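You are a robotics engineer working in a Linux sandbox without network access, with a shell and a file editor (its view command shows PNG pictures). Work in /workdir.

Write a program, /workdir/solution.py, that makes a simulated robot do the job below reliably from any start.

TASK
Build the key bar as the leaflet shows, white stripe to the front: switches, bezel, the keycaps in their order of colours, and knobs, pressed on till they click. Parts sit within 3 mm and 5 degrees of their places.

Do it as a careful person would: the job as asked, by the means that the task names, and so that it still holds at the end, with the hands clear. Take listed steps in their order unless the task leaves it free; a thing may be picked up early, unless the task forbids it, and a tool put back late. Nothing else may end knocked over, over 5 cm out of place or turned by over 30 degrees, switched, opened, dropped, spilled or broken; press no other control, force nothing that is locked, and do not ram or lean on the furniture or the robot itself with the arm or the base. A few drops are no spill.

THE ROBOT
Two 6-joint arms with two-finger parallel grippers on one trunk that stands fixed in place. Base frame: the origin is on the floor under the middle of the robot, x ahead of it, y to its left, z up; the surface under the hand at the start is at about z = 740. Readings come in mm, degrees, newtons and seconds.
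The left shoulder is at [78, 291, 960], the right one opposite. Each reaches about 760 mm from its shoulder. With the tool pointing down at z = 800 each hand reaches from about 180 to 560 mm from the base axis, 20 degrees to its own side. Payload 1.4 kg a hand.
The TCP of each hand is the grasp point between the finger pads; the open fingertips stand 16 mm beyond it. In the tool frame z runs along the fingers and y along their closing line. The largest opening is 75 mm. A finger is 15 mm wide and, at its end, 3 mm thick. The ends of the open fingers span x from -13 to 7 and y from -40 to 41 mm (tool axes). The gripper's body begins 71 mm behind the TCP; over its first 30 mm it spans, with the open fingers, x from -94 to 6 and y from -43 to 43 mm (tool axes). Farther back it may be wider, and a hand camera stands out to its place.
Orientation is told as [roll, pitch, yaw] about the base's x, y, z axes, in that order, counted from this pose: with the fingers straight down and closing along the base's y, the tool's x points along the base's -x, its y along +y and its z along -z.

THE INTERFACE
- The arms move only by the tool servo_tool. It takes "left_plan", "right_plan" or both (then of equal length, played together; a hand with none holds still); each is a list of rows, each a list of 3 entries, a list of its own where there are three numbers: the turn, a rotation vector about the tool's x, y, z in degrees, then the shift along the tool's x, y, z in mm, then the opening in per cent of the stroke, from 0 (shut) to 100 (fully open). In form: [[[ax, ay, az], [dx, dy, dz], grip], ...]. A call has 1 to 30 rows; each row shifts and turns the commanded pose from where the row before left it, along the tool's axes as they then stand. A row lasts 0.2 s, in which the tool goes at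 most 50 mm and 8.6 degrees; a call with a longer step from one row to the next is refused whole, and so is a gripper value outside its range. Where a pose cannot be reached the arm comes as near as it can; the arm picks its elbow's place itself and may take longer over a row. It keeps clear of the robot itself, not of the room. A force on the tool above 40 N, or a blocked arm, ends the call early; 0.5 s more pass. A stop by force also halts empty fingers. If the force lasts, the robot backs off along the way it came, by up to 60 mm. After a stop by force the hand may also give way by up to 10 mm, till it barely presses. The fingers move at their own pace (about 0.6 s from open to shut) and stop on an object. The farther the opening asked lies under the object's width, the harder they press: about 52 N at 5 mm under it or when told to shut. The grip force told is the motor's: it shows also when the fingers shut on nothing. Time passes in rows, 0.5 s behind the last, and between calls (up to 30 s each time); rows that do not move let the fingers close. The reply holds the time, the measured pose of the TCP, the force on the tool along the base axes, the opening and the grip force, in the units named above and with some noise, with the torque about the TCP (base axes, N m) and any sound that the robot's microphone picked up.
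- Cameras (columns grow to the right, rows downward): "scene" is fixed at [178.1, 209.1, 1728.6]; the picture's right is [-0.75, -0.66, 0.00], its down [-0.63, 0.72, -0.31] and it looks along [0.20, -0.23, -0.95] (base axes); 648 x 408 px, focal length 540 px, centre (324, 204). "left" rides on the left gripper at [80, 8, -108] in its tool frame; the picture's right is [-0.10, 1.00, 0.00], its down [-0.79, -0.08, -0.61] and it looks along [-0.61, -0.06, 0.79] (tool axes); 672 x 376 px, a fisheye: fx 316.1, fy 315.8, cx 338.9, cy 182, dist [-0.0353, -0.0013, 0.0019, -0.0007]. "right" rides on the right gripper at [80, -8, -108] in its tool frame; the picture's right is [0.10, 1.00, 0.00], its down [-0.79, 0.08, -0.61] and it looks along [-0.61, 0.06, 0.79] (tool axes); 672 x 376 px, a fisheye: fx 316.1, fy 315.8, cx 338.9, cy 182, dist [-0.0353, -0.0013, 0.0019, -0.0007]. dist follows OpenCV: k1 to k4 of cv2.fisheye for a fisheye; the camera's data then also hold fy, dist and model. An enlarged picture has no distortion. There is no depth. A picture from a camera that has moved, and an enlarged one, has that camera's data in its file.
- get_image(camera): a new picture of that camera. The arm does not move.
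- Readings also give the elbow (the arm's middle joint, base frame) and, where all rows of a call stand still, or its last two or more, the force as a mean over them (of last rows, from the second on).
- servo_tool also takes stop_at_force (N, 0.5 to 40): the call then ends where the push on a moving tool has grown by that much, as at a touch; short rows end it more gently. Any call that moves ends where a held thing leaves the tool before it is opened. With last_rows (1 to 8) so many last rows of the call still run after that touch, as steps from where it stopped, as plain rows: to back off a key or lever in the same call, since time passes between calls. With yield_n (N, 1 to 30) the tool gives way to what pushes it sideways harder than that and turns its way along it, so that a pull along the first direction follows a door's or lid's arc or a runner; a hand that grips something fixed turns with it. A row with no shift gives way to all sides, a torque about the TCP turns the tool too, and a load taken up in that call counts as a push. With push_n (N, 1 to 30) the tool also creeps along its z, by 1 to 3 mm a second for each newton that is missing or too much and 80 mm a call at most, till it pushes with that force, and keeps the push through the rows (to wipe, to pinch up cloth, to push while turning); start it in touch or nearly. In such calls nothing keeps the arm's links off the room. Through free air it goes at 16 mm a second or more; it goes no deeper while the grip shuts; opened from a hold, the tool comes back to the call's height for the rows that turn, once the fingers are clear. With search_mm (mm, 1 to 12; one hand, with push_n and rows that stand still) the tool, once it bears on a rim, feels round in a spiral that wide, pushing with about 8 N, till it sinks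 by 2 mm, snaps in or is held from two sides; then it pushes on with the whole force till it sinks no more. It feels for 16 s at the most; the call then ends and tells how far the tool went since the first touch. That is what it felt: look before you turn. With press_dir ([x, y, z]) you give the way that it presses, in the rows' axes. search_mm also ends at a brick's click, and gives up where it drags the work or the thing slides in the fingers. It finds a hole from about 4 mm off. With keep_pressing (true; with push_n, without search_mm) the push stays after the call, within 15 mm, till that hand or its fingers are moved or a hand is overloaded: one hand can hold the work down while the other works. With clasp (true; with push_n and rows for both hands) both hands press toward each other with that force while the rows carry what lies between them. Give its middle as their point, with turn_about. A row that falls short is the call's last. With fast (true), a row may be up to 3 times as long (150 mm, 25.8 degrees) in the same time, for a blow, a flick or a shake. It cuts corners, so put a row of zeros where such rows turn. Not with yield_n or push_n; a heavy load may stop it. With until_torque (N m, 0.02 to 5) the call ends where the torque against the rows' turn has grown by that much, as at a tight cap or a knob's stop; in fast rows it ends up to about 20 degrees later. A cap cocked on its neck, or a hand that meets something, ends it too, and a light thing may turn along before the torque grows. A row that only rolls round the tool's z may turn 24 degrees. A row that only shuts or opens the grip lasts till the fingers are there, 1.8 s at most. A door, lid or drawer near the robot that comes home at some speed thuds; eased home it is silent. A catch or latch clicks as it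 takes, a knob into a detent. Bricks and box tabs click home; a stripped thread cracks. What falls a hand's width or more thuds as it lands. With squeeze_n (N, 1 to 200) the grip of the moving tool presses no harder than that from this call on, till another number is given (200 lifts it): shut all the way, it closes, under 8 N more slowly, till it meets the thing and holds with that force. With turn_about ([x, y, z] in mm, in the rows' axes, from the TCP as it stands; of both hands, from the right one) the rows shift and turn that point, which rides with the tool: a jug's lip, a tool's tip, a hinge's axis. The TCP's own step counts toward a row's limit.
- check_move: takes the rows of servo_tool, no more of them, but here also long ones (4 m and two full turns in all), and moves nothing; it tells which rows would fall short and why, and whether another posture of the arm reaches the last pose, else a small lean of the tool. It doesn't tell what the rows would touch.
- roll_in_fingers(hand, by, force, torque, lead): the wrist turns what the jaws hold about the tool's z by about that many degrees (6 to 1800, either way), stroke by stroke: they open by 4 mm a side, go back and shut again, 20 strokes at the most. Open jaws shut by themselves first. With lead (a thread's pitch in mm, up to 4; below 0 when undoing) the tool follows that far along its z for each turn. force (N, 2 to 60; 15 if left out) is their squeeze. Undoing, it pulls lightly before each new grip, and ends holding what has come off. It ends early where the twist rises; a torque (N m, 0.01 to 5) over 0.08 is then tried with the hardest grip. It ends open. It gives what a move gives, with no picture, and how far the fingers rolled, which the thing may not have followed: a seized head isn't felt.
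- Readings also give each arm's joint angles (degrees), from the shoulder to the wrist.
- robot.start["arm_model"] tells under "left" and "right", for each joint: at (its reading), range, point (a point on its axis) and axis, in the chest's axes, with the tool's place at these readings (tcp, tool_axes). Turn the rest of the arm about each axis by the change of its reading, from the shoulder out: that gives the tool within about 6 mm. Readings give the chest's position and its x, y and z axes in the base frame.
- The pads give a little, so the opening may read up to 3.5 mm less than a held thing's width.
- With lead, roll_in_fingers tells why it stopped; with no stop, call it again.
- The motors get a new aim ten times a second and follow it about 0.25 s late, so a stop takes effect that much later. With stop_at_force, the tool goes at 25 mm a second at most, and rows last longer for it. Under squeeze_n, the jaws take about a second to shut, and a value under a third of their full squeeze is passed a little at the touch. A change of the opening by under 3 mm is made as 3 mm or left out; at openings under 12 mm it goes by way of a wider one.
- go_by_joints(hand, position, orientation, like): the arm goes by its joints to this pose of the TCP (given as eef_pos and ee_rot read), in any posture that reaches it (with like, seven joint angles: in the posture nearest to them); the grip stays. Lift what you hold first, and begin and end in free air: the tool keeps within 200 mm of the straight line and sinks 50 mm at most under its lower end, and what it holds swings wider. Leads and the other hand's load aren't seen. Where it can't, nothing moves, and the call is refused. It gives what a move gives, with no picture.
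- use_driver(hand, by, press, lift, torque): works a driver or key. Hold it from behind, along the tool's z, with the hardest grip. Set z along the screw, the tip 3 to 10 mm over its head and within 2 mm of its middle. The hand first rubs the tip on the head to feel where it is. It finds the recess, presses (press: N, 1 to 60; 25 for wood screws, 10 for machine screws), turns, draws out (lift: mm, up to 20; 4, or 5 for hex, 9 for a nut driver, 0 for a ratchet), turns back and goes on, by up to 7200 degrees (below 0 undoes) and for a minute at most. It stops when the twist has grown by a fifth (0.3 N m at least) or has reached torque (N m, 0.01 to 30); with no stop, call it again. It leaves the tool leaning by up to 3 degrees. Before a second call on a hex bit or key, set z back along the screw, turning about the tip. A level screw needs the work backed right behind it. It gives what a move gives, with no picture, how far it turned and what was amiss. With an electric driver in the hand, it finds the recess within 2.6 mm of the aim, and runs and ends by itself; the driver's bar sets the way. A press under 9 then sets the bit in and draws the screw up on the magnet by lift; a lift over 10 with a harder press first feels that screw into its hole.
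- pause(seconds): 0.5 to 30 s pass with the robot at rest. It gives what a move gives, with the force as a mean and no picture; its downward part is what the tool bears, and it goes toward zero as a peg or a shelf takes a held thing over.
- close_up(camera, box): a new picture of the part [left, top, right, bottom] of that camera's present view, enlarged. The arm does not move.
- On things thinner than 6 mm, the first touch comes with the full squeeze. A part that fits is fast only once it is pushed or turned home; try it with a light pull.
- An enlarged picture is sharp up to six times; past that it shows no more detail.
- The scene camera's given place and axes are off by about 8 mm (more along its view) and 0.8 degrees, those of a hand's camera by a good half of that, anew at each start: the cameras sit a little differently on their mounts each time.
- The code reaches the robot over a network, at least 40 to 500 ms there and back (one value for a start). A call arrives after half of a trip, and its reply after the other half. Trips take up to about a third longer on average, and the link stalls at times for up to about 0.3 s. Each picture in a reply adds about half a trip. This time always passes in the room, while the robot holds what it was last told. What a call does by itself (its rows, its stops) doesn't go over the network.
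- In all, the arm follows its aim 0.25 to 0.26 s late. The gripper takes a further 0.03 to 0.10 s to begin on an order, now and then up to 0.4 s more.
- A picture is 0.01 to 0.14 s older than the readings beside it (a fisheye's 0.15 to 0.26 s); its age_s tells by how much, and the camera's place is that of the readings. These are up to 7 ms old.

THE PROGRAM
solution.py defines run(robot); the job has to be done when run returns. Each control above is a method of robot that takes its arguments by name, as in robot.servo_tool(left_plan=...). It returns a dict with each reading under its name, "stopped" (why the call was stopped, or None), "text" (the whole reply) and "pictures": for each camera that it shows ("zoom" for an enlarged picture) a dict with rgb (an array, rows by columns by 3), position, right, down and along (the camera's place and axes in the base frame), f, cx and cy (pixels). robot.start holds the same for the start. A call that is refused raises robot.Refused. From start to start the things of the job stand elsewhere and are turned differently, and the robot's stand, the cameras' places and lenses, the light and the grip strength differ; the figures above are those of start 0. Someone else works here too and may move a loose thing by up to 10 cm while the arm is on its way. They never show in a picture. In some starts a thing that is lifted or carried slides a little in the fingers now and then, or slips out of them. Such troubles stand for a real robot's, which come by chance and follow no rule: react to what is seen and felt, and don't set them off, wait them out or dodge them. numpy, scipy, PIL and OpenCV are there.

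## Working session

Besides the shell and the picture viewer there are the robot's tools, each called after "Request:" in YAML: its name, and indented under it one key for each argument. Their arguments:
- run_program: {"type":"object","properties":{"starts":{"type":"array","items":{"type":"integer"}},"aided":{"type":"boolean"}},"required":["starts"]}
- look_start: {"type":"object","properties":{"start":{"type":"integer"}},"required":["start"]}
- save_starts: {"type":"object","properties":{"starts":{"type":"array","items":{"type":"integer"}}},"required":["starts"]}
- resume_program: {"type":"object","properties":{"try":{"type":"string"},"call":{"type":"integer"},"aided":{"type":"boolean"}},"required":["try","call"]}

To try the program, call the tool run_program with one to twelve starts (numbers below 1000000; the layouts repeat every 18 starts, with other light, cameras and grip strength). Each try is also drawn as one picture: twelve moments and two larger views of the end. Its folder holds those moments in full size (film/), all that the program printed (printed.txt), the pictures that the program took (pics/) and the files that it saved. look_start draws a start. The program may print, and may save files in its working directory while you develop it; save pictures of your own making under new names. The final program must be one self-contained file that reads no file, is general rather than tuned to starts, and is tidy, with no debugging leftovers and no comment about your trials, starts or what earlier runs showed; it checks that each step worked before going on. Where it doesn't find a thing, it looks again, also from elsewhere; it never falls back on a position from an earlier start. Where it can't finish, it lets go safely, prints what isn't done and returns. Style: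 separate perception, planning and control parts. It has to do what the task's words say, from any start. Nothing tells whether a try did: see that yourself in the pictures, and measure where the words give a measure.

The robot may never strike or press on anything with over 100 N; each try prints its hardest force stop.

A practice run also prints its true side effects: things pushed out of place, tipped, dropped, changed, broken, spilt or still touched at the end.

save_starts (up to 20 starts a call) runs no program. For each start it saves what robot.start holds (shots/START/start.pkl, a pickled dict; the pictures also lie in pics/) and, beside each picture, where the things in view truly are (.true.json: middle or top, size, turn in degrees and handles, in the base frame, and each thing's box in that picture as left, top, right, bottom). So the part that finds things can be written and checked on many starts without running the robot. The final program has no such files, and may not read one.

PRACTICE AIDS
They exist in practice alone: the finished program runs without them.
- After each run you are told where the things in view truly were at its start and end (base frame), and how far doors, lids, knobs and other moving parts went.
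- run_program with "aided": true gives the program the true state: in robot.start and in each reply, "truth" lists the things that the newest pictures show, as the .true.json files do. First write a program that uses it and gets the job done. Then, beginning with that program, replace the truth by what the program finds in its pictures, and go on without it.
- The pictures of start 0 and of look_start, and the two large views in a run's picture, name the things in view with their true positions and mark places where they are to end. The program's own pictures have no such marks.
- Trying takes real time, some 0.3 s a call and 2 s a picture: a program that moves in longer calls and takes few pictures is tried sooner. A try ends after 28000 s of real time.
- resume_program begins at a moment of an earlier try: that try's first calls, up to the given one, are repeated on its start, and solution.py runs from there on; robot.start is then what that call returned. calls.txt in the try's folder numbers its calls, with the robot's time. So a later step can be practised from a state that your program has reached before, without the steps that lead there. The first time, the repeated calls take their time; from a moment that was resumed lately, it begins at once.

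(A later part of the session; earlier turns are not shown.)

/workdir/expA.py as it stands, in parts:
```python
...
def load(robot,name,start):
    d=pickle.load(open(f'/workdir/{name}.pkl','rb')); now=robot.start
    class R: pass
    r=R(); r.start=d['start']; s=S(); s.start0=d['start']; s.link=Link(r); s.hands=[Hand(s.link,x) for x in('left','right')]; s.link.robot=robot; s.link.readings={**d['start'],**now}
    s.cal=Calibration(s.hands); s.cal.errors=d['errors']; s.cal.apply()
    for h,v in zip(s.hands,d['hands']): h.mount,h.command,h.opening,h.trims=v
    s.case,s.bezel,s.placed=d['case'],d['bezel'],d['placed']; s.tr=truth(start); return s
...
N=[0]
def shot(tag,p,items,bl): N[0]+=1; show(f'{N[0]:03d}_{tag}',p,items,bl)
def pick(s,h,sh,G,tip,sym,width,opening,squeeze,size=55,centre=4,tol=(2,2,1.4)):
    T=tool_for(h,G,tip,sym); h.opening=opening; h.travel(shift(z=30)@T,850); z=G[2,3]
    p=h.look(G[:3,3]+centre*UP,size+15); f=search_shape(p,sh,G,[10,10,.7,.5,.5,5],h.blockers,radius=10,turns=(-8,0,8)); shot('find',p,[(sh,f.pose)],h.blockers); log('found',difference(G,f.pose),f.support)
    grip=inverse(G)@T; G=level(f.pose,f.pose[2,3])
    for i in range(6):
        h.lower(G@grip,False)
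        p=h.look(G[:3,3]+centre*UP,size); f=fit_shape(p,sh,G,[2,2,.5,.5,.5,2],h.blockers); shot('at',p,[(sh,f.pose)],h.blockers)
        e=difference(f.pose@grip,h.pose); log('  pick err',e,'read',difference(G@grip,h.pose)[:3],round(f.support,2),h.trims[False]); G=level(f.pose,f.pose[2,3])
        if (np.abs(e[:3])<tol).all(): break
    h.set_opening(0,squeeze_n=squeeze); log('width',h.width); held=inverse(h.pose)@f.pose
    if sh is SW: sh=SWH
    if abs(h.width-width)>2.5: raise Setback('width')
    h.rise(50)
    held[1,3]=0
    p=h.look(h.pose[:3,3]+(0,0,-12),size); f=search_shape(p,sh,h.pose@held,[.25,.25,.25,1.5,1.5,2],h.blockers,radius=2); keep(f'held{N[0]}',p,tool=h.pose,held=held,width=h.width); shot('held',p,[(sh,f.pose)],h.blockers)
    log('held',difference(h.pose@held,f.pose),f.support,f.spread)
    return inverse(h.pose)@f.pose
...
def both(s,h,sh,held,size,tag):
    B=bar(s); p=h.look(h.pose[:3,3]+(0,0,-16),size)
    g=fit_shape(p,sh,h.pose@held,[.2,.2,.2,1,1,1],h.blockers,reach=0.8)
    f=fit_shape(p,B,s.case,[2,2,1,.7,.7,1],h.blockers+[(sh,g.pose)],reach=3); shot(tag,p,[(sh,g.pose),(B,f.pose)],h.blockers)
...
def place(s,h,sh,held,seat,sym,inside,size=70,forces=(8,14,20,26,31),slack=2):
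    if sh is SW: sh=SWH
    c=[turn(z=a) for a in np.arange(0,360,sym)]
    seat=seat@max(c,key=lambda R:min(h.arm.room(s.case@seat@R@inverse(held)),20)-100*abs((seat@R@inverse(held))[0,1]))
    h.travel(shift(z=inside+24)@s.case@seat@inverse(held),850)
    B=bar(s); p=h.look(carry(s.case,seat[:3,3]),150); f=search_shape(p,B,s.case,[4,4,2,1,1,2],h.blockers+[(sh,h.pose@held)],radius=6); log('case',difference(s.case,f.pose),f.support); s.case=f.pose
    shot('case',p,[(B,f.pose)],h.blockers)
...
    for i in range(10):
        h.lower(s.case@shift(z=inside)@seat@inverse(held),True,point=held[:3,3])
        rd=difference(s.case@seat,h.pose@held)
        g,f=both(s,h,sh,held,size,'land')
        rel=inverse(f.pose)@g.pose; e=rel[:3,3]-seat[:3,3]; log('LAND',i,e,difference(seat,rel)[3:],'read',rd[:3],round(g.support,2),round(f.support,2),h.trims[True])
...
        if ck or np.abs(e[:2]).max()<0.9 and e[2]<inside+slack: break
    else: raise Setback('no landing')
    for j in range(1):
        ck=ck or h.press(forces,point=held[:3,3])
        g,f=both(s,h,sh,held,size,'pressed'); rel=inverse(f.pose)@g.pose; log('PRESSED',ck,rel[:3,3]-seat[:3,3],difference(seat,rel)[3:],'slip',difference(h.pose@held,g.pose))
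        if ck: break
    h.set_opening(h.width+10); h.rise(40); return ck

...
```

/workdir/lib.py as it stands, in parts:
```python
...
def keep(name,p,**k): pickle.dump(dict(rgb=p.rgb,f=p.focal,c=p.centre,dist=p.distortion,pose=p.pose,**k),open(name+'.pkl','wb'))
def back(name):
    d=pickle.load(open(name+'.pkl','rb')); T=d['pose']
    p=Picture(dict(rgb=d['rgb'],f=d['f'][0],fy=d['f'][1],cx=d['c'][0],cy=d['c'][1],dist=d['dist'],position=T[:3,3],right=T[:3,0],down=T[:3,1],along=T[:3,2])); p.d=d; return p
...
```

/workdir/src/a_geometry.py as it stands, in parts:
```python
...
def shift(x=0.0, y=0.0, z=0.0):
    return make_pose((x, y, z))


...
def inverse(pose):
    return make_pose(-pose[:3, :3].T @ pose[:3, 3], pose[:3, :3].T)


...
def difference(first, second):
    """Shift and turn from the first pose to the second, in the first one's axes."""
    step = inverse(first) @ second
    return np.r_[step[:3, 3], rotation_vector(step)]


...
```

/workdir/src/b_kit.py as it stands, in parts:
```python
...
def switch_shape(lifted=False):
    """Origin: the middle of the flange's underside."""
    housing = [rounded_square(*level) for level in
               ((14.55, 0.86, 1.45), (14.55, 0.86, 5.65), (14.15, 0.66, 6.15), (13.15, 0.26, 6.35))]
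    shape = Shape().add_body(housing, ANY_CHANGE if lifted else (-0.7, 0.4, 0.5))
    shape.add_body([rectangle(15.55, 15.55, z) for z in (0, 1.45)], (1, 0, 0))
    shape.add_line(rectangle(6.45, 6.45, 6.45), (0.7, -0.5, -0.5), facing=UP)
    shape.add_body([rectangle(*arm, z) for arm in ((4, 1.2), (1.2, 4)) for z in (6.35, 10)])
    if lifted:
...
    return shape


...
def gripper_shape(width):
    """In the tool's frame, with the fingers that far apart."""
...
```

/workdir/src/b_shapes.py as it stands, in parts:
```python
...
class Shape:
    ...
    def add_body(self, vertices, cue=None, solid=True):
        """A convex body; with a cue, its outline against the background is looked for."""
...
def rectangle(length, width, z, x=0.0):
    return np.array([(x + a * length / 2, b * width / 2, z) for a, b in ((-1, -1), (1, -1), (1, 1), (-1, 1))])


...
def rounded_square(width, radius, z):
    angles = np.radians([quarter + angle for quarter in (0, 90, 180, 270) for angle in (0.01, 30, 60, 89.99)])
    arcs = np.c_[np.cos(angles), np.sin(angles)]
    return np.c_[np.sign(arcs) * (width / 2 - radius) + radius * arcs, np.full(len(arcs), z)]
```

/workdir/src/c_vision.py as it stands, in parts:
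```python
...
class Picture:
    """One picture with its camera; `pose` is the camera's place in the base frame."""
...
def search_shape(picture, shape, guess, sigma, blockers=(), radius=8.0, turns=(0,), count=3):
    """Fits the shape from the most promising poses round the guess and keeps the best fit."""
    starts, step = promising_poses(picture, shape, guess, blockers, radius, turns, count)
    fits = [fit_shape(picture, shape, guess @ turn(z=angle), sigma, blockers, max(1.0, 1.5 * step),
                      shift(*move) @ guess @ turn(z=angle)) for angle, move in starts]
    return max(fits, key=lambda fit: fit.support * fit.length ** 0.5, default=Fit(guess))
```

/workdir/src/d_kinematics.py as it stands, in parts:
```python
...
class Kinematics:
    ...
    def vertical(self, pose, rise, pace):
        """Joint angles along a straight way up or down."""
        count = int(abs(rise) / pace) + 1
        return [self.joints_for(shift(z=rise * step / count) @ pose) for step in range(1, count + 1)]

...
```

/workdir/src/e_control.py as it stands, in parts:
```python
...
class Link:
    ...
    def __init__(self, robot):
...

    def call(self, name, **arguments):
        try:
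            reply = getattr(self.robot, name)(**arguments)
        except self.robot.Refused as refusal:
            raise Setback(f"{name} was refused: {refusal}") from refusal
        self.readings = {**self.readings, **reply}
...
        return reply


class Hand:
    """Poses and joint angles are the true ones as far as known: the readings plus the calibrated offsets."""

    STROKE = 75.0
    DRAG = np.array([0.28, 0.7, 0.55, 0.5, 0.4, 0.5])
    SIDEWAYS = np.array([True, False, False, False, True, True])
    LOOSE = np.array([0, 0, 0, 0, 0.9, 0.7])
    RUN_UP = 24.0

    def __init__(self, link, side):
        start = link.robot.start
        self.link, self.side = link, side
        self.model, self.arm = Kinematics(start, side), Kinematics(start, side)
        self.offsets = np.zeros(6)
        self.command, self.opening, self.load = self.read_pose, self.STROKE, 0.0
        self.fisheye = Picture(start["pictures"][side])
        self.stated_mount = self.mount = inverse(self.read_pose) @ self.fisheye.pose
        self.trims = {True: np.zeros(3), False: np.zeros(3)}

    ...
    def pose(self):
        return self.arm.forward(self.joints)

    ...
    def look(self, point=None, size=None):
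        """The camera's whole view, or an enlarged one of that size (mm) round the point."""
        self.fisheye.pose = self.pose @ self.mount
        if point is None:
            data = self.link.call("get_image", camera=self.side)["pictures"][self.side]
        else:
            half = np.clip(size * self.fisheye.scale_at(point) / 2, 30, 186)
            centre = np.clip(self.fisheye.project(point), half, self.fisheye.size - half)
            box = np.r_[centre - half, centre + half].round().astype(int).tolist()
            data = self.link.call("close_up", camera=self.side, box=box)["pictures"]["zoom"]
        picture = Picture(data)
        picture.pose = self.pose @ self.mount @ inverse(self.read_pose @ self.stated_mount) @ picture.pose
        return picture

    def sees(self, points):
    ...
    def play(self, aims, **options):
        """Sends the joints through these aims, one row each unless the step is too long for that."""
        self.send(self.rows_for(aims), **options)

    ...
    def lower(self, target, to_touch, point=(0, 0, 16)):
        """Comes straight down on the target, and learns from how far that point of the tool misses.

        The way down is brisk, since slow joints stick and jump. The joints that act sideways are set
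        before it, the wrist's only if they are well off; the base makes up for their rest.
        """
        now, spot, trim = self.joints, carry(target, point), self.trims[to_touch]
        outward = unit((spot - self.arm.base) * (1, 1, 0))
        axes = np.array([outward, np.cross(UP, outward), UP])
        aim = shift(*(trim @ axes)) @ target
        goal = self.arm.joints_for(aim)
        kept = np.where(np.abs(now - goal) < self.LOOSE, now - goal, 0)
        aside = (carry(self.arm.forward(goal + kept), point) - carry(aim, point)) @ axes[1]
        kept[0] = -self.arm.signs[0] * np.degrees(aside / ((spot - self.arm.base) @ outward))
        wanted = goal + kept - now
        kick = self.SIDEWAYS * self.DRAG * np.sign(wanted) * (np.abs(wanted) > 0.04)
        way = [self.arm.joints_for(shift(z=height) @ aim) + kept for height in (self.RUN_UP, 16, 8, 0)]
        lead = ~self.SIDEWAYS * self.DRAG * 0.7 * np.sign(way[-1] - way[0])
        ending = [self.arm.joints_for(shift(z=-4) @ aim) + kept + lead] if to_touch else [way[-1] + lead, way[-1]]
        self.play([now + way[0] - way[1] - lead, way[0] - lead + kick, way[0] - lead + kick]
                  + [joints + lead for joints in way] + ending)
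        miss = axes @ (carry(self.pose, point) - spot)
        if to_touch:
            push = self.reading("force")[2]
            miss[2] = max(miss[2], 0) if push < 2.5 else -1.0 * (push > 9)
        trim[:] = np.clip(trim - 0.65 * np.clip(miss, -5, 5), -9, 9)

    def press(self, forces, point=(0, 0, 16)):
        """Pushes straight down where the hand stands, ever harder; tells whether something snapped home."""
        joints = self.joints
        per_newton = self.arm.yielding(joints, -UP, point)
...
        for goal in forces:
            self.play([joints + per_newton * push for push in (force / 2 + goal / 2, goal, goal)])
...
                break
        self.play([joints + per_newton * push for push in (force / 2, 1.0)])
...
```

```bash
cd /workdir; d=$(ls -d runs/* | tail -1); echo $d; sed -n '/^SAVED st0/,$p' $d/log.txt | grep -v '^  *[0-9.]* [lr] n.*w [0-9.]* $' | grep -v '^found\|^width\|^case' | cut -c1-170; tail -1 $d/calls.txt; ls $d/*.png | tail -5
```

```text
runs/024_start0
SAVED st0 44.9
  pick err [-0.01  1.09 -0.24 -0.28 -0.03 -0.2 ] read [-0.42  0.42  0.04] 0.93 [ 0.01  0.78 -1.57]
held [-0.58  0.46 -1.4   0.65 -0.27 -0.03] 0.9230769230769231 [0.05 0.12 0.21 0.22 0.48 0.36]
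LAND 0 [-0.04  0.98  4.11] [-0.36 -1.4  -0.56] read [0.3  0.63 4.47] 0.46 0.84 [ 0.43  0.08 -1.47]
LAND 1 [2.32 0.91 4.5 ] [0.82 0.29 0.01] read [-1.56  1.61  4.43] 0.52 0.79 [-1.03  0.09 -1.47]
LAND 2 [0.72 0.72 3.83] [-0.02 -0.51 -0.27] read [-0.02  0.29  3.37] 0.56 0.8 [-1.17  0.21 -1.47]
LAND 3 [-0.34 -0.11  1.11] [ 0.2  -0.75 -0.43] read [ 0.62 -0.38  1.33] 0.48 0.87 [-0.72  0.33 -1.5 ]
  72.2 l n3 [367.4  -6.  779.3] F [-0.  0. 13.] w 13.5 ['heard: snap']
PRESSED True [-0.61 -0.24 -0.82] [ 1.1  -1.08 -0.52] slip [-0.58 -0.22 -0.06  0.22 -0.77 -0.55]
  pick err [ 0.75  2.53  0.95 -0.53  0.09 -0.39] read [0.8  1.82 0.52] 0.93 [ 0.2  -0.54 -1.23]
  pick err [ 1.12  1.72 -0.13 -0.51  0.01 -0.16] read [ 1.1   0.85 -0.04] 0.94 [ 0.74 -1.32 -1.25]
held [-0.27  1.23 -1.71  0.67 -0.04 -0.16] 0.916955017301038 [0.05 0.12 0.2  0.22 0.44 0.35]
LAND 0 [-0.62 -0.11  4.33] [ 0.26 -0.56 -0.29] read [-0.35 -0.82  3.7 ] 0.57 0.77 [-0.51 -0.21 -1.5 ]
LAND 1 [0.14 0.87 4.51] [ 0.61  0.3  -0.35] read [-1.12  0.35  4.23] 0.58 0.78 [-1.18 -0.55 -1.5 ]
LAND 2 [0.22 0.82 4.38] [ 0.63  0.36 -0.34] read [-0.56  0.4   4.34] 0.56 0.77 [-1.61 -0.62 -1.5 ]
LAND 3 [ 0.02 -0.15  4.4 ] [-0.03 -0.08 -0.62] read [-0.27 -0.07  3.82] 0.48 0.79 [-1.69 -0.78 -1.5 ]
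LAND 4 [1.15 1.26 4.15] [ 0.24  0.33 -0.71] read [-0.98  0.87  4.12] 0.57 0.77 [-2.53 -0.81 -1.5 ]
LAND 5 [ 0.41 -0.84  0.49] [ 0.08  0.36 -0.07] read [ 0.82  0.06 -0.06] 0.45 0.86 [-2.18 -0.42 -1.5 ]
  110.9 l n3 [366.7  14.  778.7] F [ 0.  0. 13.] w 13.5 ['heard: snap']
PRESSED True [ 0.34 -1.47 -0.36] [-0.25  0.4   0.02] slip [ 0.3   0.36  0.65 -0.69  0.02  0.02]
  pick err [-0.27 -1.38  0.62 -0.39 -0.1  -0.52] read [-0.43 -1.58  0.8 ] 0.92 [ 0.67 -0.34 -0.73]
held [-0.21  1.33 -0.97  0.87 -0.33  0.49] 0.9393939393939394 [0.05 0.13 0.22 0.21 0.42 0.33]
LAND 0 [-2.31 -1.27  4.41] [ 0.14 -0.22  0.23] read [ 1.22 -2.11  4.17] 0.58 0.82 [-0.66 -0.9  -1.5 ]
LAND 1 [-0.35 -0.33  4.47] [0.06 0.09 0.07] read [-0.01 -0.31  3.8 ] 0.58 0.81 [-0.52 -1.06 -1.5 ]
LAND 2 [1.32 0.65 4.27] [ 0.72  0.45 -0.3 ] read [-1.36  0.56  4.09] 0.53 0.77 [-1.41 -1.38 -1.5 ]
LAND 3 [ 0.42 -0.16  4.32] [ 0.71  0.27 -0.51] read [-0.04  0.32  3.74] 0.52 0.75 [-1.55 -1.25 -1.5 ]
  142.2 l n8 [367.4  30.8 778.1] F [ 1. -0. -1.] w 13.8 ['heard: snap']
LAND 4 [ 0.44 -1.58 -0.16] [ 0.34  0.03 -0.59] read [ 0.89  0.23 -0.72] 0.6 0.84 [-1.23 -0.75 -1.5 ]
LAND 5 [ 0.36 -1.15 -0.43] [-0.12 -0.65 -0.53] read [ 2.43 -1.28 -0.85] 0.66 0.83 [ 0.49 -0.31 -1.5 ]
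LAND 6 [-3.68 -3.64 -0.38] [-0.12 -1.12 -0.57] read [ 4.85 -3.3  -0.99] 0.65 0.22 [ 3.74  0.21 -1.5 ]
LAND 7 [-0.87 -0.29 -1.56] [-3.95 -0.69 -0.42] read [-2.22  2.38 -1.1 ] 0.55 0.79 [ 1.62  0.36 -1.5 ]
PRESSED False [ 0.33 -1.09 -0.36] [ 0.27 -0.87 -0.03] slip [-0.06  0.3   0.68 -0.28  0.03 -0.  ]
  pick err [-1.52  1.94  2.11 -0.28 -0.05 -0.43] read [-1.92  0.74  1.99] 0.87 [-0.7  -0.35  0.56]
  pick err [ 1.54  1.33  1.13 -0.24 -0.04 -0.39] read [1.32 0.71 1.02] 0.92 [-0.09 -1.1   1.23]
held [-0.28  0.33 -1.86  0.34  0.22  0.5 ] 0.9065743944636678 [0.05 0.12 0.19 0.21 0.43 0.35]
LAND 0 [0.12 1.7  3.69] [-0.89  0.02 -0.07] read [-2.99  0.2   3.19] 0.39 0.6 [ 0.07 -0.82 -1.5 ]
LAND 1 [0.05 2.13 3.77] [-0.54  0.   -0.27] read [-1.74  0.14  3.44] 0.36 0.62 [-0.83 -1.5  -1.5 ]
LAND 2 [1.36 0.44 3.3 ] [ 0.25 -0.02 -0.31] read [-0.85  0.84  3.4 ] 0.23 0.61 [-1.59 -1.46 -1.5 ]
LAND 3 [1.4  0.29 3.33] [ 0.33  0.86 -0.46] read [-0.72  1.22  3.33] 0.22 0.62 [-2.45 -1.16 -1.5 ]
LAND 4 [-0.38 -1.41 -0.16] [-0.76  0.64 -0.34] read [ 1.   -0.77 -0.34] 0.39 0.65 [-1.64 -1.11 -1.5 ]
LAND 5 [-0.47 -1.57 -0.02] [-0.97  0.55 -0.71] read [ 1.17 -0.68 -0.02] 0.29 0.67 [-0.78 -0.94 -1.5 ]
  195.4 l n8 [368.3  48.5 783.2] F [ 1. -1. -0.] w 13.8 ['stops so far: 1, the hardest at 40 N', 'stopped in row 8 (left hand): the force on the tool passed its limit at 
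142 195.4 s servo_tool
runs/024_start0/042_land.png
runs/024_start0/043_land.png
runs/024_start0/044_land.png
runs/024_start0/045_land.png
runs/024_start0/film.png
```

```bash
cd /workdir
python3 - <<'EOF'
s=open('src/e_control.py').read()
a=s.index('    def heard('); b=s.index('class Hand')
s=s[:a].rstrip()+'\n\n\n'+s[b:]
s=s.replace("self.robot, self.readings = robot, robot.start","self.robot, self.readings, self.snaps = robot, robot.start, 0")
s=s.replace('''        self.readings = {**self.readings, **reply}
''','''        self.readings = {**self.readings, **reply}
        sounds = " ".join(line for line in reply["text"].splitlines() if line.startswith("heard"))
        self.snaps += "snap" in sounds or "click" in sounds
''')
s=s.replace('''        snapped, force = False, 0.0
        for goal in forces:
            self.play([joints + per_newton * push for push in (force / 2 + goal / 2, goal, goal)])
            snapped, force = self.link.heard("snap", "click"), goal
            if snapped:
                break
''','''        snaps, force = self.link.snaps, 0.0
        for goal in forces:
            self.play([joints + per_newton * push for push in (force / 2 + goal / 2, goal, goal)])
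            force = goal
            if self.link.snaps > snaps:
                break
''').replace('return snapped or self.link.heard("snap", "click")','return self.link.snaps > snaps')
open('src/e_control.py','w').write(s)
s=open('src/b_kit.py').read()
s=s.replace("shape.add_body([rectangle(13.9, 13.9, z) for z in (-5, 0)], (1, 0, 0))","shape.add_body([rectangle(width, width, z) for width, z in ((12.6, -5), (13.9, -4), (13.9, 0))], (1, 0, 0))")
open('src/b_kit.py','w').write(s)
s=open('expA.py').read()
s=s.replace("[.8,.8,.8,1.5,1.5,2],h.blockers,radius=3); shot('held'","[.25,.25,.25,1.5,1.5,2],h.blockers,radius=2); keep(f'held{N[0]}',p,tool=h.pose,held=held,width=h.width); shot('held'")
s=s.replace("ck=s.link.heard('snap','click')","ck=s.link.snaps>sn").replace("    for i in range(10):\n        h.lower(s.case","    sn=s.link.snaps\n    for i in range(10):\n        h.lower(s.case")
s=s.replace("[.3,.3,.3,1,1,1],h.blockers,reach=0.8)","[.2,.2,.2,1,1,1],h.blockers,reach=0.8)")
s=s.replace("    s.case=f.pose; return g,f","    keep(f'{tag}{N[0]}',p,tool=h.pose,held=held,width=h.width,case=f.pose,placed=list(s.placed)); s.case=f.pose; return g,f")
open('expA.py','w').write(s)
EOF
grep -n "snaps" src/e_control.py expA.py | cut -c1-120
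```

```text
src/e_control.py:15:        self.robot, self.readings, self.snaps = robot, robot.start, 0
src/e_control.py:24:        self.snaps += "snap" in sounds or "click" in sounds
src/e_control.py:175:        snaps, force = self.link.snaps, 0.0
src/e_control.py:179:            if self.link.snaps > snaps:
src/e_control.py:182:        return self.link.snaps > snaps
expA.py:75:    sn=s.link.snaps
expA.py:81:        ck=s.link.snaps>sn
```

Request:
run_program:
  starts: [0]

```text
start 0: the program crashed; ended at 115 s after 81 calls; force stops 1, the hardest at 40 N; side effects: keys switch1 is still touched; picture: runs/025_start0/film.png
truly, at the start (base frame, mm): key bar case middle [389.0, 25.0, 758.0], turned -47.0 degrees; wooden bezel middle [574.0, 166.0, 756.0], turned -97.0 degrees; key switch middle [377.0, 280.0, 755.0], turned -116.0 degrees; key switch middle [361.0, 248.0, 755.0], turned -116.0 degrees; key switch middle [346.0, 216.0, 755.0], turned -116.0 degrees; key switch middle [411.0, 264.0, 755.0], turned -116.0 degrees; key switch middle [395.0, 232.0, 755.0], turned -116.0 degrees; key switch middle [380.0, 199.0, 755.0], turned -116.0 degrees; red keycap middle [464.0, -169.0, 746.0], turned -122.0 degrees; orange keycap middle [317.0, -228.0, 746.0], turned 87.0 degrees; yellow keycap middle [536.0, -155.0, 746.0], turned -117.0 degrees; green keycap middle [425.0, -92.0, 746.0], turned -96.0 degrees; blue keycap middle [330.0, -147.0, 746.0], turned -76.0 degrees; white keycap middle [381.0, -238.0, 746.0], turned -57.0 degrees; black volume knob middle [597.0, -71.0, 748.0], turned -78.0 degrees; black volume knob middle [581.0, -190.0, 748.0], turned -119.0 degrees
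truly, at the end (base frame, mm): key bar case middle [367.0, 34.0, 758.0], turned -89.0 degrees; wooden bezel middle [574.0, 166.0, 756.0], turned -97.0 degrees; key switch middle [368.0, -14.0, 763.0], turned -179.0 degrees; key switch middle [370.0, 4.0, 768.0], turned -179.0 degrees; key switch middle [345.0, 216.0, 755.0], turned -115.0 degrees; key switch middle [411.0, 265.0, 755.0], turned -115.0 degrees; key switch middle [395.0, 232.0, 755.0], turned -115.0 degrees; key switch middle [380.0, 200.0, 755.0], turned -115.0 degrees; red keycap middle [464.0, -169.0, 746.0], turned -122.0 degrees; orange keycap middle [317.0, -228.0, 746.0], turned 87.0 degrees; yellow keycap middle [536.0, -155.0, 746.0], turned -117.0 degrees; green keycap middle [425.0, -92.0, 746.0], turned -96.0 degrees; blue keycap middle [330.0, -147.0, 746.0], turned -76.0 degrees; white keycap middle [381.0, -238.0, 746.0], turned -57.0 degrees; black volume knob middle [597.0, -71.0, 748.0], turned -78.0 degrees; black volume knob middle [581.0, -190.0, 748.0], turned -119.0 degrees
Traceback (most recent call last):
  File "solution.py", line 8, in run
    if place(s,L,SW,held,shift(SOCKETS[5-i]),90,1.3): s.placed.append(('sw',shift(SOCKETS[5-i])))
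       ~~~~~^^^^^^^^^^^^^^^^^^^^^^^^^^^^^^^^^^^^^^^^
  File "<string>", line 77, in place
  File "e_control", line 163, in lower
  File "e_control", line 95, in play
  File "e_control", line 119, in send
<run_path>.Setback: the left arm stopped: stopped in row 8 (left hand): the force on the tool passed its limit at 40 N (the readings are from after the stop); the commanded pose is now the measured one
```

```bash
cd /workdir; d=$(ls -d runs/* | tail -1); echo $d; sed -n '/^SAVED st0/,$p' $d/log.txt | grep -v '^  *[0-9.]* [lr] n.*w [0-9.]* $' | grep -v '^found\|^width\|^case' | cut -c1-130; tail -1 $d/calls.txt; ls $d/*.png | tail -5
```

```text
runs/025_start0
SAVED st0 45.7
  pick err [ 1.61  0.07  0.24 -0.02 -0.05 -0.34] read [ 1.07 -0.88  0.43] 0.94 [ 0.52  0.81 -1.5 ]
held [-0.34 -0.21  0.07 -2.25 -0.85 -0.45] 0.8842105263157894 [0.05 0.13 0.16 0.34 0.46 0.39]
LAND 0 [ 1.12 -0.99  5.55] [-0.27  0.76 -0.02] read [0.47 0.76 5.15] 0.52 0.87 [-0.73  0.95 -1.7 ]
LAND 1 [1.   1.47 5.38] [ 0.05  0.15 -0.24] read [-1.05  1.48  5.66] 0.3 0.82 [-1.92  1.11 -1.7 ]
LAND 2 [-0.55 -0.23  1.69] [-0.63  0.46  1.35] read [ 0.82 -1.15  1.65] 0.59 0.9 [-1.02  0.97 -1.7 ]
  70.8 l n3 [367.8  -5.3 777.9] F [-0.  1. 11.] w 13.8 ['heard: snap']
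PRESSED True [-0.27 -1.35  0.62] [-0.24  0.35 -0.05] slip [0.05 0.32 0.2  0.03 0.39 0.16]
  pick err [-0.19  0.88  1.27 -0.2  -0.4  -0.17] read [-0.39  0.66  1.47] 0.92 [ 0.12  0.45 -0.54]
held [-0.2  -0.15  0.07 -1.89 -0.73 -0.25] 0.9054054054054054 [0.05 0.13 0.16 0.35 0.48 0.4 ]
LAND 0 [-0.64 -1.36  1.84] [0.55 0.4  0.84] read [ 0.5  -0.9   1.62] 0.5 0.85 [-0.38  0.78 -1.7 ]
LAND 1 [1.67 0.71 5.77] [-0.46  1.24  0.09] read [-1.63  0.7   5.47] 0.53 0.82 [-1.44  0.36 -1.7 ]
LAND 2 [-0.54 -1.5   1.7 ] [1.02 0.74 0.47] read [ 1.21 -0.66  1.78] 0.47 0.86 [-0.58  0.6  -1.7 ]
LAND 3 [-0.52 -1.45  1.62] [1.07 0.54 0.65] read [ 1.15 -0.92  1.45] 0.48 0.83 [ 0.38  0.69 -1.7 ]
LAND 4 [1.3  0.53 5.59] [-0.28  1.18  0.14] read [-0.48  0.98  5.25] 0.5 0.79 [-0.26  0.93 -1.7 ]
LAND 5 [ 0.2  -0.23  5.31] [0.56 1.26 0.09] read [0.2  0.12 5.21] 0.52 0.78 [-0.2   1.07 -1.7 ]
LAND 6 [-0.    0.99  5.68] [ 0.28  1.18 -0.53] read [-1.2   0.01  5.72] 0.54 0.79 [-0.75  0.53 -1.7 ]
LAND 7 [-2.44  0.16  6.  ] [-1.26 -0.34 -0.61] read [ 1.11 -2.18  5.5 ] 0.73 0.87 [ 0.77  0.01 -1.7 ]
LAND 8 [-0.22 -0.03  5.77] [ 0.54  0.66 -0.3 ] read [ 0.19 -0.06  5.54] 0.48 0.77 [ 0.91  0.06 -1.7 ]
  114.9 l n8 [370.8  10.4 783.6] F [0. 0. 0.] w 13.8 ['stops so far: 1, the hardest at 40 N', 'stopped in row 8 (left hand): the f
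81 114.9 s servo_tool
runs/025_start0/018_land.png
runs/025_start0/019_land.png
runs/025_start0/020_land.png
runs/025_start0/021_land.png
runs/025_start0/film.png
```

```bash
cd /workdir; d=runs/025_start0; ls $d | tr '\n' ' '; python3 - <<'EOF'
import cv2,numpy as np
d='/workdir/runs/025_start0/'
import glob
ims=[]
for pat in ('003*','008*','011*','013*'):
    f=glob.glob(d+pat+'.png')[0]; im=cv2.imread(f)[150:480,170:500]; im=cv2.convertScaleAbs(im,alpha=1.7); im=cv2.resize(im,None,fx=1.7,fy=1.7,interpolation=cv2.INTER_CUBIC); cv2.putText(im,f[-14:],(5,20),0,.6,(0,255,255),2); ims.append(im)
cv2.imwrite('/workdir/view/a.png',np.vstack([np.hstack(ims[:2]),np.hstack(ims[2:])]))
EOF
```

```text
001_find.png 002_at.png 003_held.png 004_case.png 005_land.png 006_land.png 007_land.png 008_pressed.png 009_find.png 010_at.png 011_held.png 012_case.png 013_land.png 014_land.png 015_land.png 016_land.png 017_land.png 018_land.png 019_land.png 020_land.png 021_land.png calls.txt film film.png held10.pkl held2.pkl land13.pkl land14.pkl land15.pkl land16.pkl land17.pkl land18.pkl land19.pkl land20.pkl land21.pkl land5.pkl land6.pkl land7.pkl log.txt pics pressed8.pkl printed.txt solution.py 
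```

View /workdir/view/a.png

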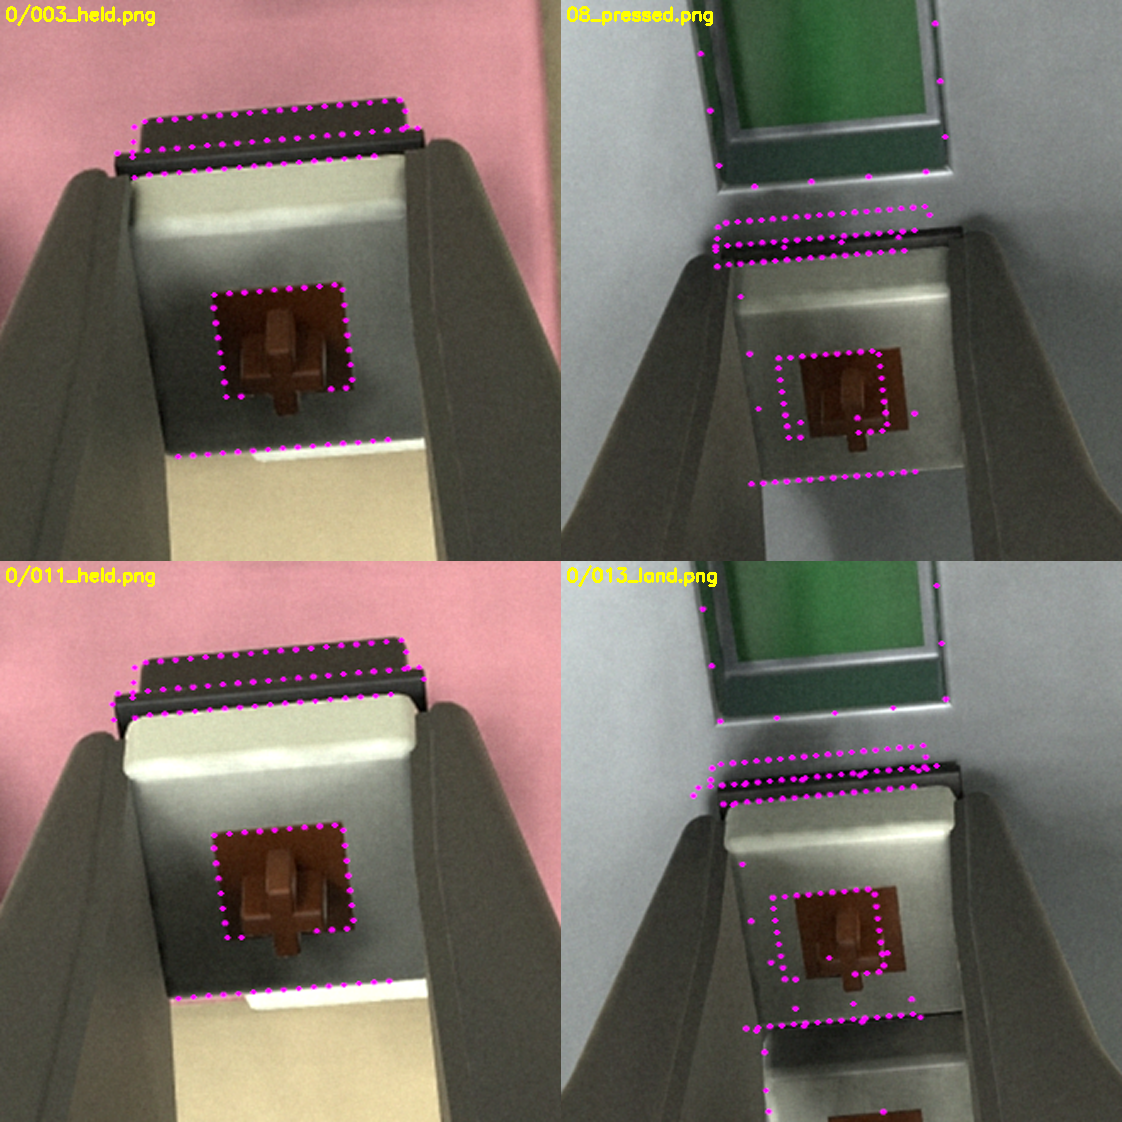

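```bash
cd /workdir; cat > t16.py <<'EOF'
exec(open('lib.py').read()); exec(open('expA.py').read())
d='runs/025_start0/'
for n in ['held2','land5','land6','land7','pressed8','held10','land13','land14','land15','land18','land21']:
    p=back(d+n); T=p.d['tool']; bl=[(gripper_shape(p.d['width']),T)]; H=p.d['held']
    f=search_shape(p,SWH,T@H,[1,1,.25,1,1,1],bl,radius=2.5); g=search_shape(p,gripper_shape(14.5),T,[2,2,.3,.2,.2,.2],radius=2.5)
    print(n,'prior',H[:3,3],'fit',(inverse(T)@f.pose)[:3,3],round(f.support,2),difference(T@H,f.pose)[3:],'fingers',difference(T,g.pose)[:3],round(g.support,2),p.focal[0].round(),p.centre)
EOF
python3 t16.py
```

```text
held2 prior [-1.38  0.   18.36] fit [-1.2   0.42 18.29] 0.89 [-1.93 -0.2  -0.18] fingers [-1.24  0.39  0.61] 0.89 1721.0 [372.7 436.6]
land5 prior [-1.17  0.34 18.29] fit [-1.74  1.73 18.51] 0.75 [0.36 0.64 0.58] fingers [-1.66  1.44  0.54] 0.71 1343.0 [370.6 447.8]
land6 prior [-1.17  0.34 18.29] fit [-2.62  0.54 18.27] 0.72 [-0.18 -0.11  0.1 ] fingers [-2.6   0.49  0.51] 0.71 1343.0 [370.6 447.8]
land7 prior [-1.17  0.34 18.29] fit [-1.9   1.38 18.4 ] 0.63 [1.   1.92 0.68] fingers [-1.64  1.08  0.53] 0.72 1343.0 [370.6 445.7]
pressed8 prior [-1.17  0.34 18.29] fit [-1.72  1.8  18.33] 0.73 [0.8  1.28 0.92] fingers [-1.37  1.55  0.54] 0.72 1343.0 [370.6 445.7]
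held10 prior [ 0.14  0.   17.49] fit [ 0.25  0.27 17.45] 0.9 [-1.6  -0.15  0.02] fingers [-1.54  0.24  0.53] 0.92 1705.0 [375.5 436. ]
land13 prior [ 0.29  0.2  17.42] fit [-0.19  1.4  17.43] 0.64 [1.38 1.42 1.21] fingers [-1.97  1.13  0.53] 0.74 1343.0 [370.6 445.7]
land14 prior [ 0.29  0.2  17.42] fit [ 0.36  1.5  17.6 ] 0.67 [-0.69  1.78  0.89] fingers [-1.48  1.27  0.56] 0.78 1353.0 [373.3 448.5]
land15 prior [ 0.29  0.2  17.42] fit [-0.13  1.62 17.47] 0.63 [1.38 1.77 1.14] fingers [-1.86  1.34  0.54] 0.75 1353.0 [373.3 448.5]
land18 prior [ 0.29  0.2  17.42] fit [ 2.99  1.49 17.74] 0.65 [1.02 0.35 0.96] fingers [-1.77  1.3   0.56] 0.82 1353.0 [373.3 448.5]
land21 prior [ 0.29  0.2  17.42] fit [-0.13  1.76 17.44] 0.62 [1.01 1.68 1.12] fingers [-1.84  1.51  0.58] 0.8 1353.0 [373.3 448.5]
```

```bash
cd /workdir; cat > t16.py <<'EOF'
exec(open('lib.py').read()); exec(open('expA.py').read())
d='runs/025_start0/'; M=pickle.load(open('st0.pkl','rb'))['hands'][0][0]
for n in ['held2','land5','land6','land7','pressed8','held10','land13','land14','land15','land18','land21']:
    p=back(d+n); T0=p.d['tool']; T=p.pose@inverse(M); bl=[(gripper_shape(p.d['width']),T)]; H=p.d['held']
    f=search_shape(p,SWH,T@H,[1,1,.25,1,1,1],bl,radius=2.5); g=search_shape(p,gripper_shape(14.5),T,[2,2,.3,.2,.2,.2],radius=2.5)
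    print(n,'moved',difference(T0,T),'fit',(inverse(T)@f.pose)[:3,3],round(f.support,2),'fingers',difference(T,g.pose)[:3],round(g.support,2))
EOF
python3 t16.py; grep -n "calib" runs/025_start0/log.txt; sed -n 44,60p runs/025_start0/calls.txt
```

```text
held2 moved [-0.2   0.44 -0.02  0.04 -0.05  0.02] fit [-1.   -0.   18.31] 0.88 fingers [-1.04 -0.05  0.6 ] 0.89
land5 moved [-0.42  1.65 -0.29  0.02 -0.05 -0.03] fit [-1.08 -0.17 18.5 ] 0.72 fingers [-1.11 -0.19  0.56] 0.71
land6 moved [-1.34  0.71 -0.38 -0.03 -0.08  0.07] fit [-1.07 -0.16 18.38] 0.72 fingers [-1.1  -0.2   0.53] 0.71
land7 moved [-0.5   1.26 -0.17 -0.03 -0.09 -0.  ] fit [-1.25 -0.06 18.23] 0.66 fingers [-1.06 -0.17  0.52] 0.72
pressed8 moved [-0.28  1.74 -0.08  0.01 -0.12 -0.08] fit [-1.27 -0.12 18.19] 0.76 fingers [-1.05 -0.19  0.51] 0.71
held10 moved [-0.49  0.32 -0.19  0.06 -0.11  0.02] fit [ 0.89 -0.05 17.48] 0.9 fingers [-0.98 -0.07  0.53] 0.91
land13 moved [-0.75  1.31 -0.36 -0.04 -0.05 -0.03] fit [ 0.8  -0.07 17.45] 0.66 fingers [-1.05 -0.15  0.56] 0.74
land14 moved [-0.5   1.38  0.06  0.01 -0.03 -0.06] fit [ 0.9  -0.11 17.5 ] 0.74 fingers [-1.03 -0.12  0.57] 0.81
land15 moved [-0.67  1.51 -0.26 -0.01 -0.   -0.06] fit [ 0.73 -0.05 17.46] 0.66 fingers [-1.07 -0.15  0.57] 0.77
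land18 moved [-0.53  1.47 -0.41  0.   -0.06  0.01] fit [ 0.75 -0.11 17.4 ] 0.69 fingers [-1.04 -0.13  0.57] 0.79
land21 moved [-0.68  1.67 -0.2   0.02 -0.06  0.02] fit [ 0.79 -0.11 17.33] 0.7 fingers [-1.07 -0.15  0.59] 0.79
1:calib [-2.58 -4.58  1.17  0.04 -0.13 -0.09] 0.8059964726631393
3:calib [-0.13  0.23 -4.43  0.08 -0.28 -0.02] 0.78
44 65.4 s servo_tool
45 65.5 s close_up
46 67.9 s servo_tool
47 68.1 s close_up
48 69.5 s servo_tool
49 70.8 s servo_tool
50 71.8 s servo_tool
51 71.9 s close_up
52 73.4 s servo_tool
53 74.6 s servo_tool
54 78.0 s servo_tool
55 78.2 s close_up
56 80.9 s servo_tool
57 81.0 s close_up
58 82.8 s servo_tool
59 84.0 s servo_tool
60 84.2 s close_up
```

```bash
cd /workdir
python3 - <<'EOF'
s=open('src/e_control.py').read()
s=s.replace('''        picture = Picture(data)
        picture.pose = self.pose @ self.mount @ inverse(self.read_pose @ self.stated_mount) @ picture.pose
        return picture
''','''        return Picture(data, self.fisheye.pose)
''').replace("self.stated_mount = self.mount =","self.mount =")
s=s.replace("for height in (self.RUN_UP, 16, 8, 0)]","for height in (self.RUN_UP, 16, 9, 4, 0)]")
open('src/e_control.py','w').write(s)
s=open('src/b_kit.py').read()
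s=s.replace("shape.add_body([rectangle(width, width, z) for width, z in ((12.6, -5), (13.9, -4), (13.9, 0))], (1, 0, 0))","shape.add_body([rounded_square(width, 0.8, z) for width, z in ((12.6, -5), (13.8, -4), (13.8, 0))], (1, 0, 0))")
open('src/b_kit.py','w').write(s)
s=open('expA.py').read()
s=s.replace("        h.lower(s.case@shift(z=inside)@seat@inverse(held),True,point=held[:3,3])\n","        try: h.lower(s.case@shift(z=inside)@seat@inverse(held),True,point=held[:3,3])\n        except Setback: log('STOP')\n")
open('expA.py','w').write(s)
EOF
```

```text
(no output)
```

Request:
run_program:
  starts: [0]

```text
start 0: the program ran to its end; ended at 224 s after 154 calls; force stops 0; side effects: none; picture: runs/026_start0/film.png
truly, at the start (base frame, mm): key bar case middle [389.0, 25.0, 758.0], turned -47.0 degrees; wooden bezel middle [574.0, 166.0, 756.0], turned -97.0 degrees; key switch middle [377.0, 280.0, 755.0], turned -116.0 degrees; key switch middle [361.0, 248.0, 755.0], turned -116.0 degrees; key switch middle [346.0, 216.0, 755.0], turned -116.0 degrees; key switch middle [411.0, 264.0, 755.0], turned -116.0 degrees; key switch middle [395.0, 232.0, 755.0], turned -116.0 degrees; key switch middle [380.0, 199.0, 755.0], turned -116.0 degrees; red keycap middle [464.0, -169.0, 746.0], turned -122.0 degrees; orange keycap middle [317.0, -228.0, 746.0], turned 87.0 degrees; yellow keycap middle [536.0, -155.0, 746.0], turned -117.0 degrees; green keycap middle [425.0, -92.0, 746.0], turned -96.0 degrees; blue keycap middle [330.0, -147.0, 746.0], turned -76.0 degrees; white keycap middle [381.0, -238.0, 746.0], turned -57.0 degrees; black volume knob middle [597.0, -71.0, 748.0], turned -78.0 degrees; black volume knob middle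 [581.0, -190.0, 748.0], turned -119.0 degrees
truly, at the end (base frame, mm): key bar case middle [366.0, 33.0, 758.0], turned -89.0 degrees; wooden bezel middle [458.0, 112.0, 743.0], turned -89.0 degrees; key switch middle [367.0, -15.0, 763.0], turned -179.0 degrees; key switch middle [367.0, 4.0, 763.0], turned -179.0 degrees; key switch middle [366.0, 23.0, 763.0], turned -179.0 degrees; key switch middle [366.0, 42.0, 763.0], turned -179.0 degrees; key switch middle [366.0, 61.0, 763.0], turned -179.0 degrees; key switch middle [365.0, 81.0, 763.0], turned -179.0 degrees; red keycap middle [464.0, -169.0, 746.0], turned -122.0 degrees; orange keycap middle [317.0, -228.0, 746.0], turned 87.0 degrees; yellow keycap middle [536.0, -155.0, 746.0], turned -117.0 degrees; green keycap middle [425.0, -92.0, 746.0], turned -96.0 degrees; blue keycap middle [330.0, -147.0, 746.0], turned -76.0 degrees; white keycap middle [381.0, -238.0, 746.0], turned -57.0 degrees; black volume knob middle [597.0, -71.0, 748.0], turned -78.0 degrees; black volume knob middle [581.0, -190.0, 748.0], turned -119.0 degrees
```

```bash
cd /workdir; d=$(ls -d runs/* | tail -1); echo $d; sed -n '/^SAVED st0/,$p' $d/log.txt | grep -v '^  *[0-9.]* [lr] n.*w [0-9.]* $' | grep -v '^found\|^width\|^case' | cut -c1-130; tail -1 $d/calls.txt; ls $d/*.png | tail -5
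```

```text
runs/026_start0
SAVED st0 46.1
  pick err [-0.43  0.78  0.32 -0.15  0.   -0.13] read [-0.88 -0.04  0.22] 0.92 [ 0.07  0.67 -1.87]
held [ 0.03 -0.12 -0.14 -1.04 -0.11 -0.13] 0.7679738562091504 [0.05 0.12 0.16 0.34 0.4  0.35]
LAND 0 [-0.    0.05  1.61] [ 0.73  0.24 -0.32] read [-0.23 -0.11  1.7 ] 0.65 0.86 [ 0.01 -0.35 -1.92]
  66.5 l n3 [367.8  -7.5 778.6] F [-1.  1. 13.] w 13.8 ['heard: snap']
PRESSED True [-0.1  -0.    0.49] [ 0.54  0.1  -0.07] slip [0.02 0.04 0.13 0.63 0.05 0.36]
  pick err [ 1.15 -0.44 -0.01  0.1  -0.04 -0.39] read [ 1.18 -0.66  0.04] 0.94 [ 0.96  0.88 -1.85]
held [-0.   -0.09  0.38 -2.7   0.08 -0.01] 0.9137931034482759 [0.05 0.12 0.15 0.3  0.45 0.38]
LAND 0 [-0.61  0.11  1.9 ] [ 1.36  0.52 -0.08] read [-0.31 -0.8   1.43] 0.71 0.85 [ 0.23 -0.86 -1.92]
  90.3 l n3 [366.5  12.4 778.3] F [ 2. -2. 15.] w 13.5 ['heard: snap']
PRESSED True [-0.48  0.09  0.78] [-0.28  0.08 -0.08] slip [-0.04  0.13 -0.01  0.4  -0.08  0.21]
  pick err [-0.95  0.3   0.87  0.04 -0.21 -0.27] read [-1.29  0.14  1.27] 0.92 [ 0.12  0.95 -1.03]
held [-0.01 -0.12  0.03 -1.27 -0.14  0.03] 0.786833855799373 [0.04 0.12 0.15 0.35 0.38 0.33]
LAND 0 [ 1.52 -0.03  5.21] [-0.44 -0.1  -0.14] read [-0.68  0.71  5.09] 0.72 0.81 [-0.4  -0.83 -1.92]
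LAND 1 [1.88 0.44 5.18] [-0.19  0.42 -0.02] read [-0.73  1.37  5.2 ] 0.71 0.81 [-1.33 -0.5  -1.92]
LAND 2 [1.49 0.14 5.09] [-0.25  0.29  0.  ] read [-0.42  1.33  5.32] 0.7 0.8 [-2.1  -0.06 -1.92]
LAND 3 [-0.32 -0.09  1.44] [1.23 0.47 0.03] read [ 0.27 -0.18  1.37] 0.71 0.83 [-1.89 -0.02 -1.92]
  123.1 l n3 [366.3  29.2 776.8] F [ 0.  1. 14.] w 13.8 ['heard: snap']
PRESSED True [-0.25  0.05  0.46] [0.64 0.5  0.34] slip [ 0.07  0.11  0.1   0.5  -0.31  0.63]
  pick err [-0.24  1.16  0.99 -0.3  -0.08 -0.18] read [-0.4   0.37  0.62] 0.92 [-0.23  0.8  -0.63]
held [-0.   -0.27  0.01 -1.99 -0.08 -0.05] 0.7788778877887789 [0.05 0.12 0.16 0.34 0.4  0.35]
LAND 0 [-1.36 -1.52  5.99] [ 0.81 -0.07  0.01] read [ 0.58 -1.9   5.24] 0.67 0.79 [-0.79 -0.73 -1.92]
LAND 1 [-0.42 -0.14  1.74] [1.29 0.2  0.06] read [ 0.53 -0.22  1.81] 0.69 0.78 [-0.44 -0.62 -1.92]
  150.5 l n3 [365.9  48.9 776.6] F [ 1. -1. 14.] w 13.8 ['heard: snap']
PRESSED True [-0.35  0.04  0.61] [0.6  0.2  0.49] slip [ 0.07  0.15  0.05  0.55 -0.23  0.51]
  pick err [-0.81  1.34  0.57 -0.23 -0.28 -0.13] read [-1.03  0.8   0.2 ] 0.91 [-1.06  0.46 -0.5 ]
held [-0.03 -0.21  0.1  -2.3  -0.01  0.17] 0.9125 [0.05 0.12 0.15 0.34 0.41 0.36]
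LAND 0 [1.42 0.76 5.38] [-0.93 -0.   -0.31] read [-0.47  0.81  5.16] 0.75 0.76 [-1.   -0.41 -1.92]
LAND 1 [-0.62  0.03  1.85] [ 1.27  0.49 -0.26] read [-0.22 -0.24  1.77] 0.73 0.81 [-1.01 -0.62 -1.92]
  176.3 l n3 [365.6  66.7 777.3] F [1. 0. 7.] w 13.8 ['heard: snap']
PRESSED True [-0.43  0.09  0.77] [0.11 0.4  0.03] slip [ 0.03  0.09 -0.05  0.13 -0.14  0.16]
  pick err [-0.22 -0.05  0.8  -0.13 -0.38  0.08] read [-0.81 -0.46  0.65] 0.92 [-1.59  0.84 -0.07]
held [-0.   -0.18  0.02 -1.65  0.04 -0.13] 0.75 [0.04 0.12 0.16 0.34 0.39 0.35]
LAND 0 [-0.28  0.09  1.62] [ 0.31  0.29 -0.11] read [-0.93 -1.52  1.11] 0.66 0.78 [-0.91 -1.78 -1.92]
  201.3 l n3 [365.7  86.4 776.1] F [-1. -0. 16.] w 13.8 ['heard: snap']
PRESSED True [-0.27  0.04  0.6 ] [-0.16  0.16  0.02] slip [ 0.05  0.09  0.03  0.46 -0.13  0.24]
SAVED st1 205.1
room 63.8152166725167
  pick err [ 0.38 -0.72 -0.9  -0.39 -0.   -0.3 ] dz 0.6 0.7 [-1.35  0.96 -0.58]
held [-0.02  0.48 -0.5   0.6  -0.44 -0.76] 0.7536945812807881 [0.14 0.71 0.37 0.21 0.2  0.37]
SAVED st2 223.5
154 223.5 s servo_tool
runs/026_start0/041_pressed.png
runs/026_start0/042_find.png
runs/026_start0/043_at.png
runs/026_start0/044_held.png
runs/026_start0/film.png
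```

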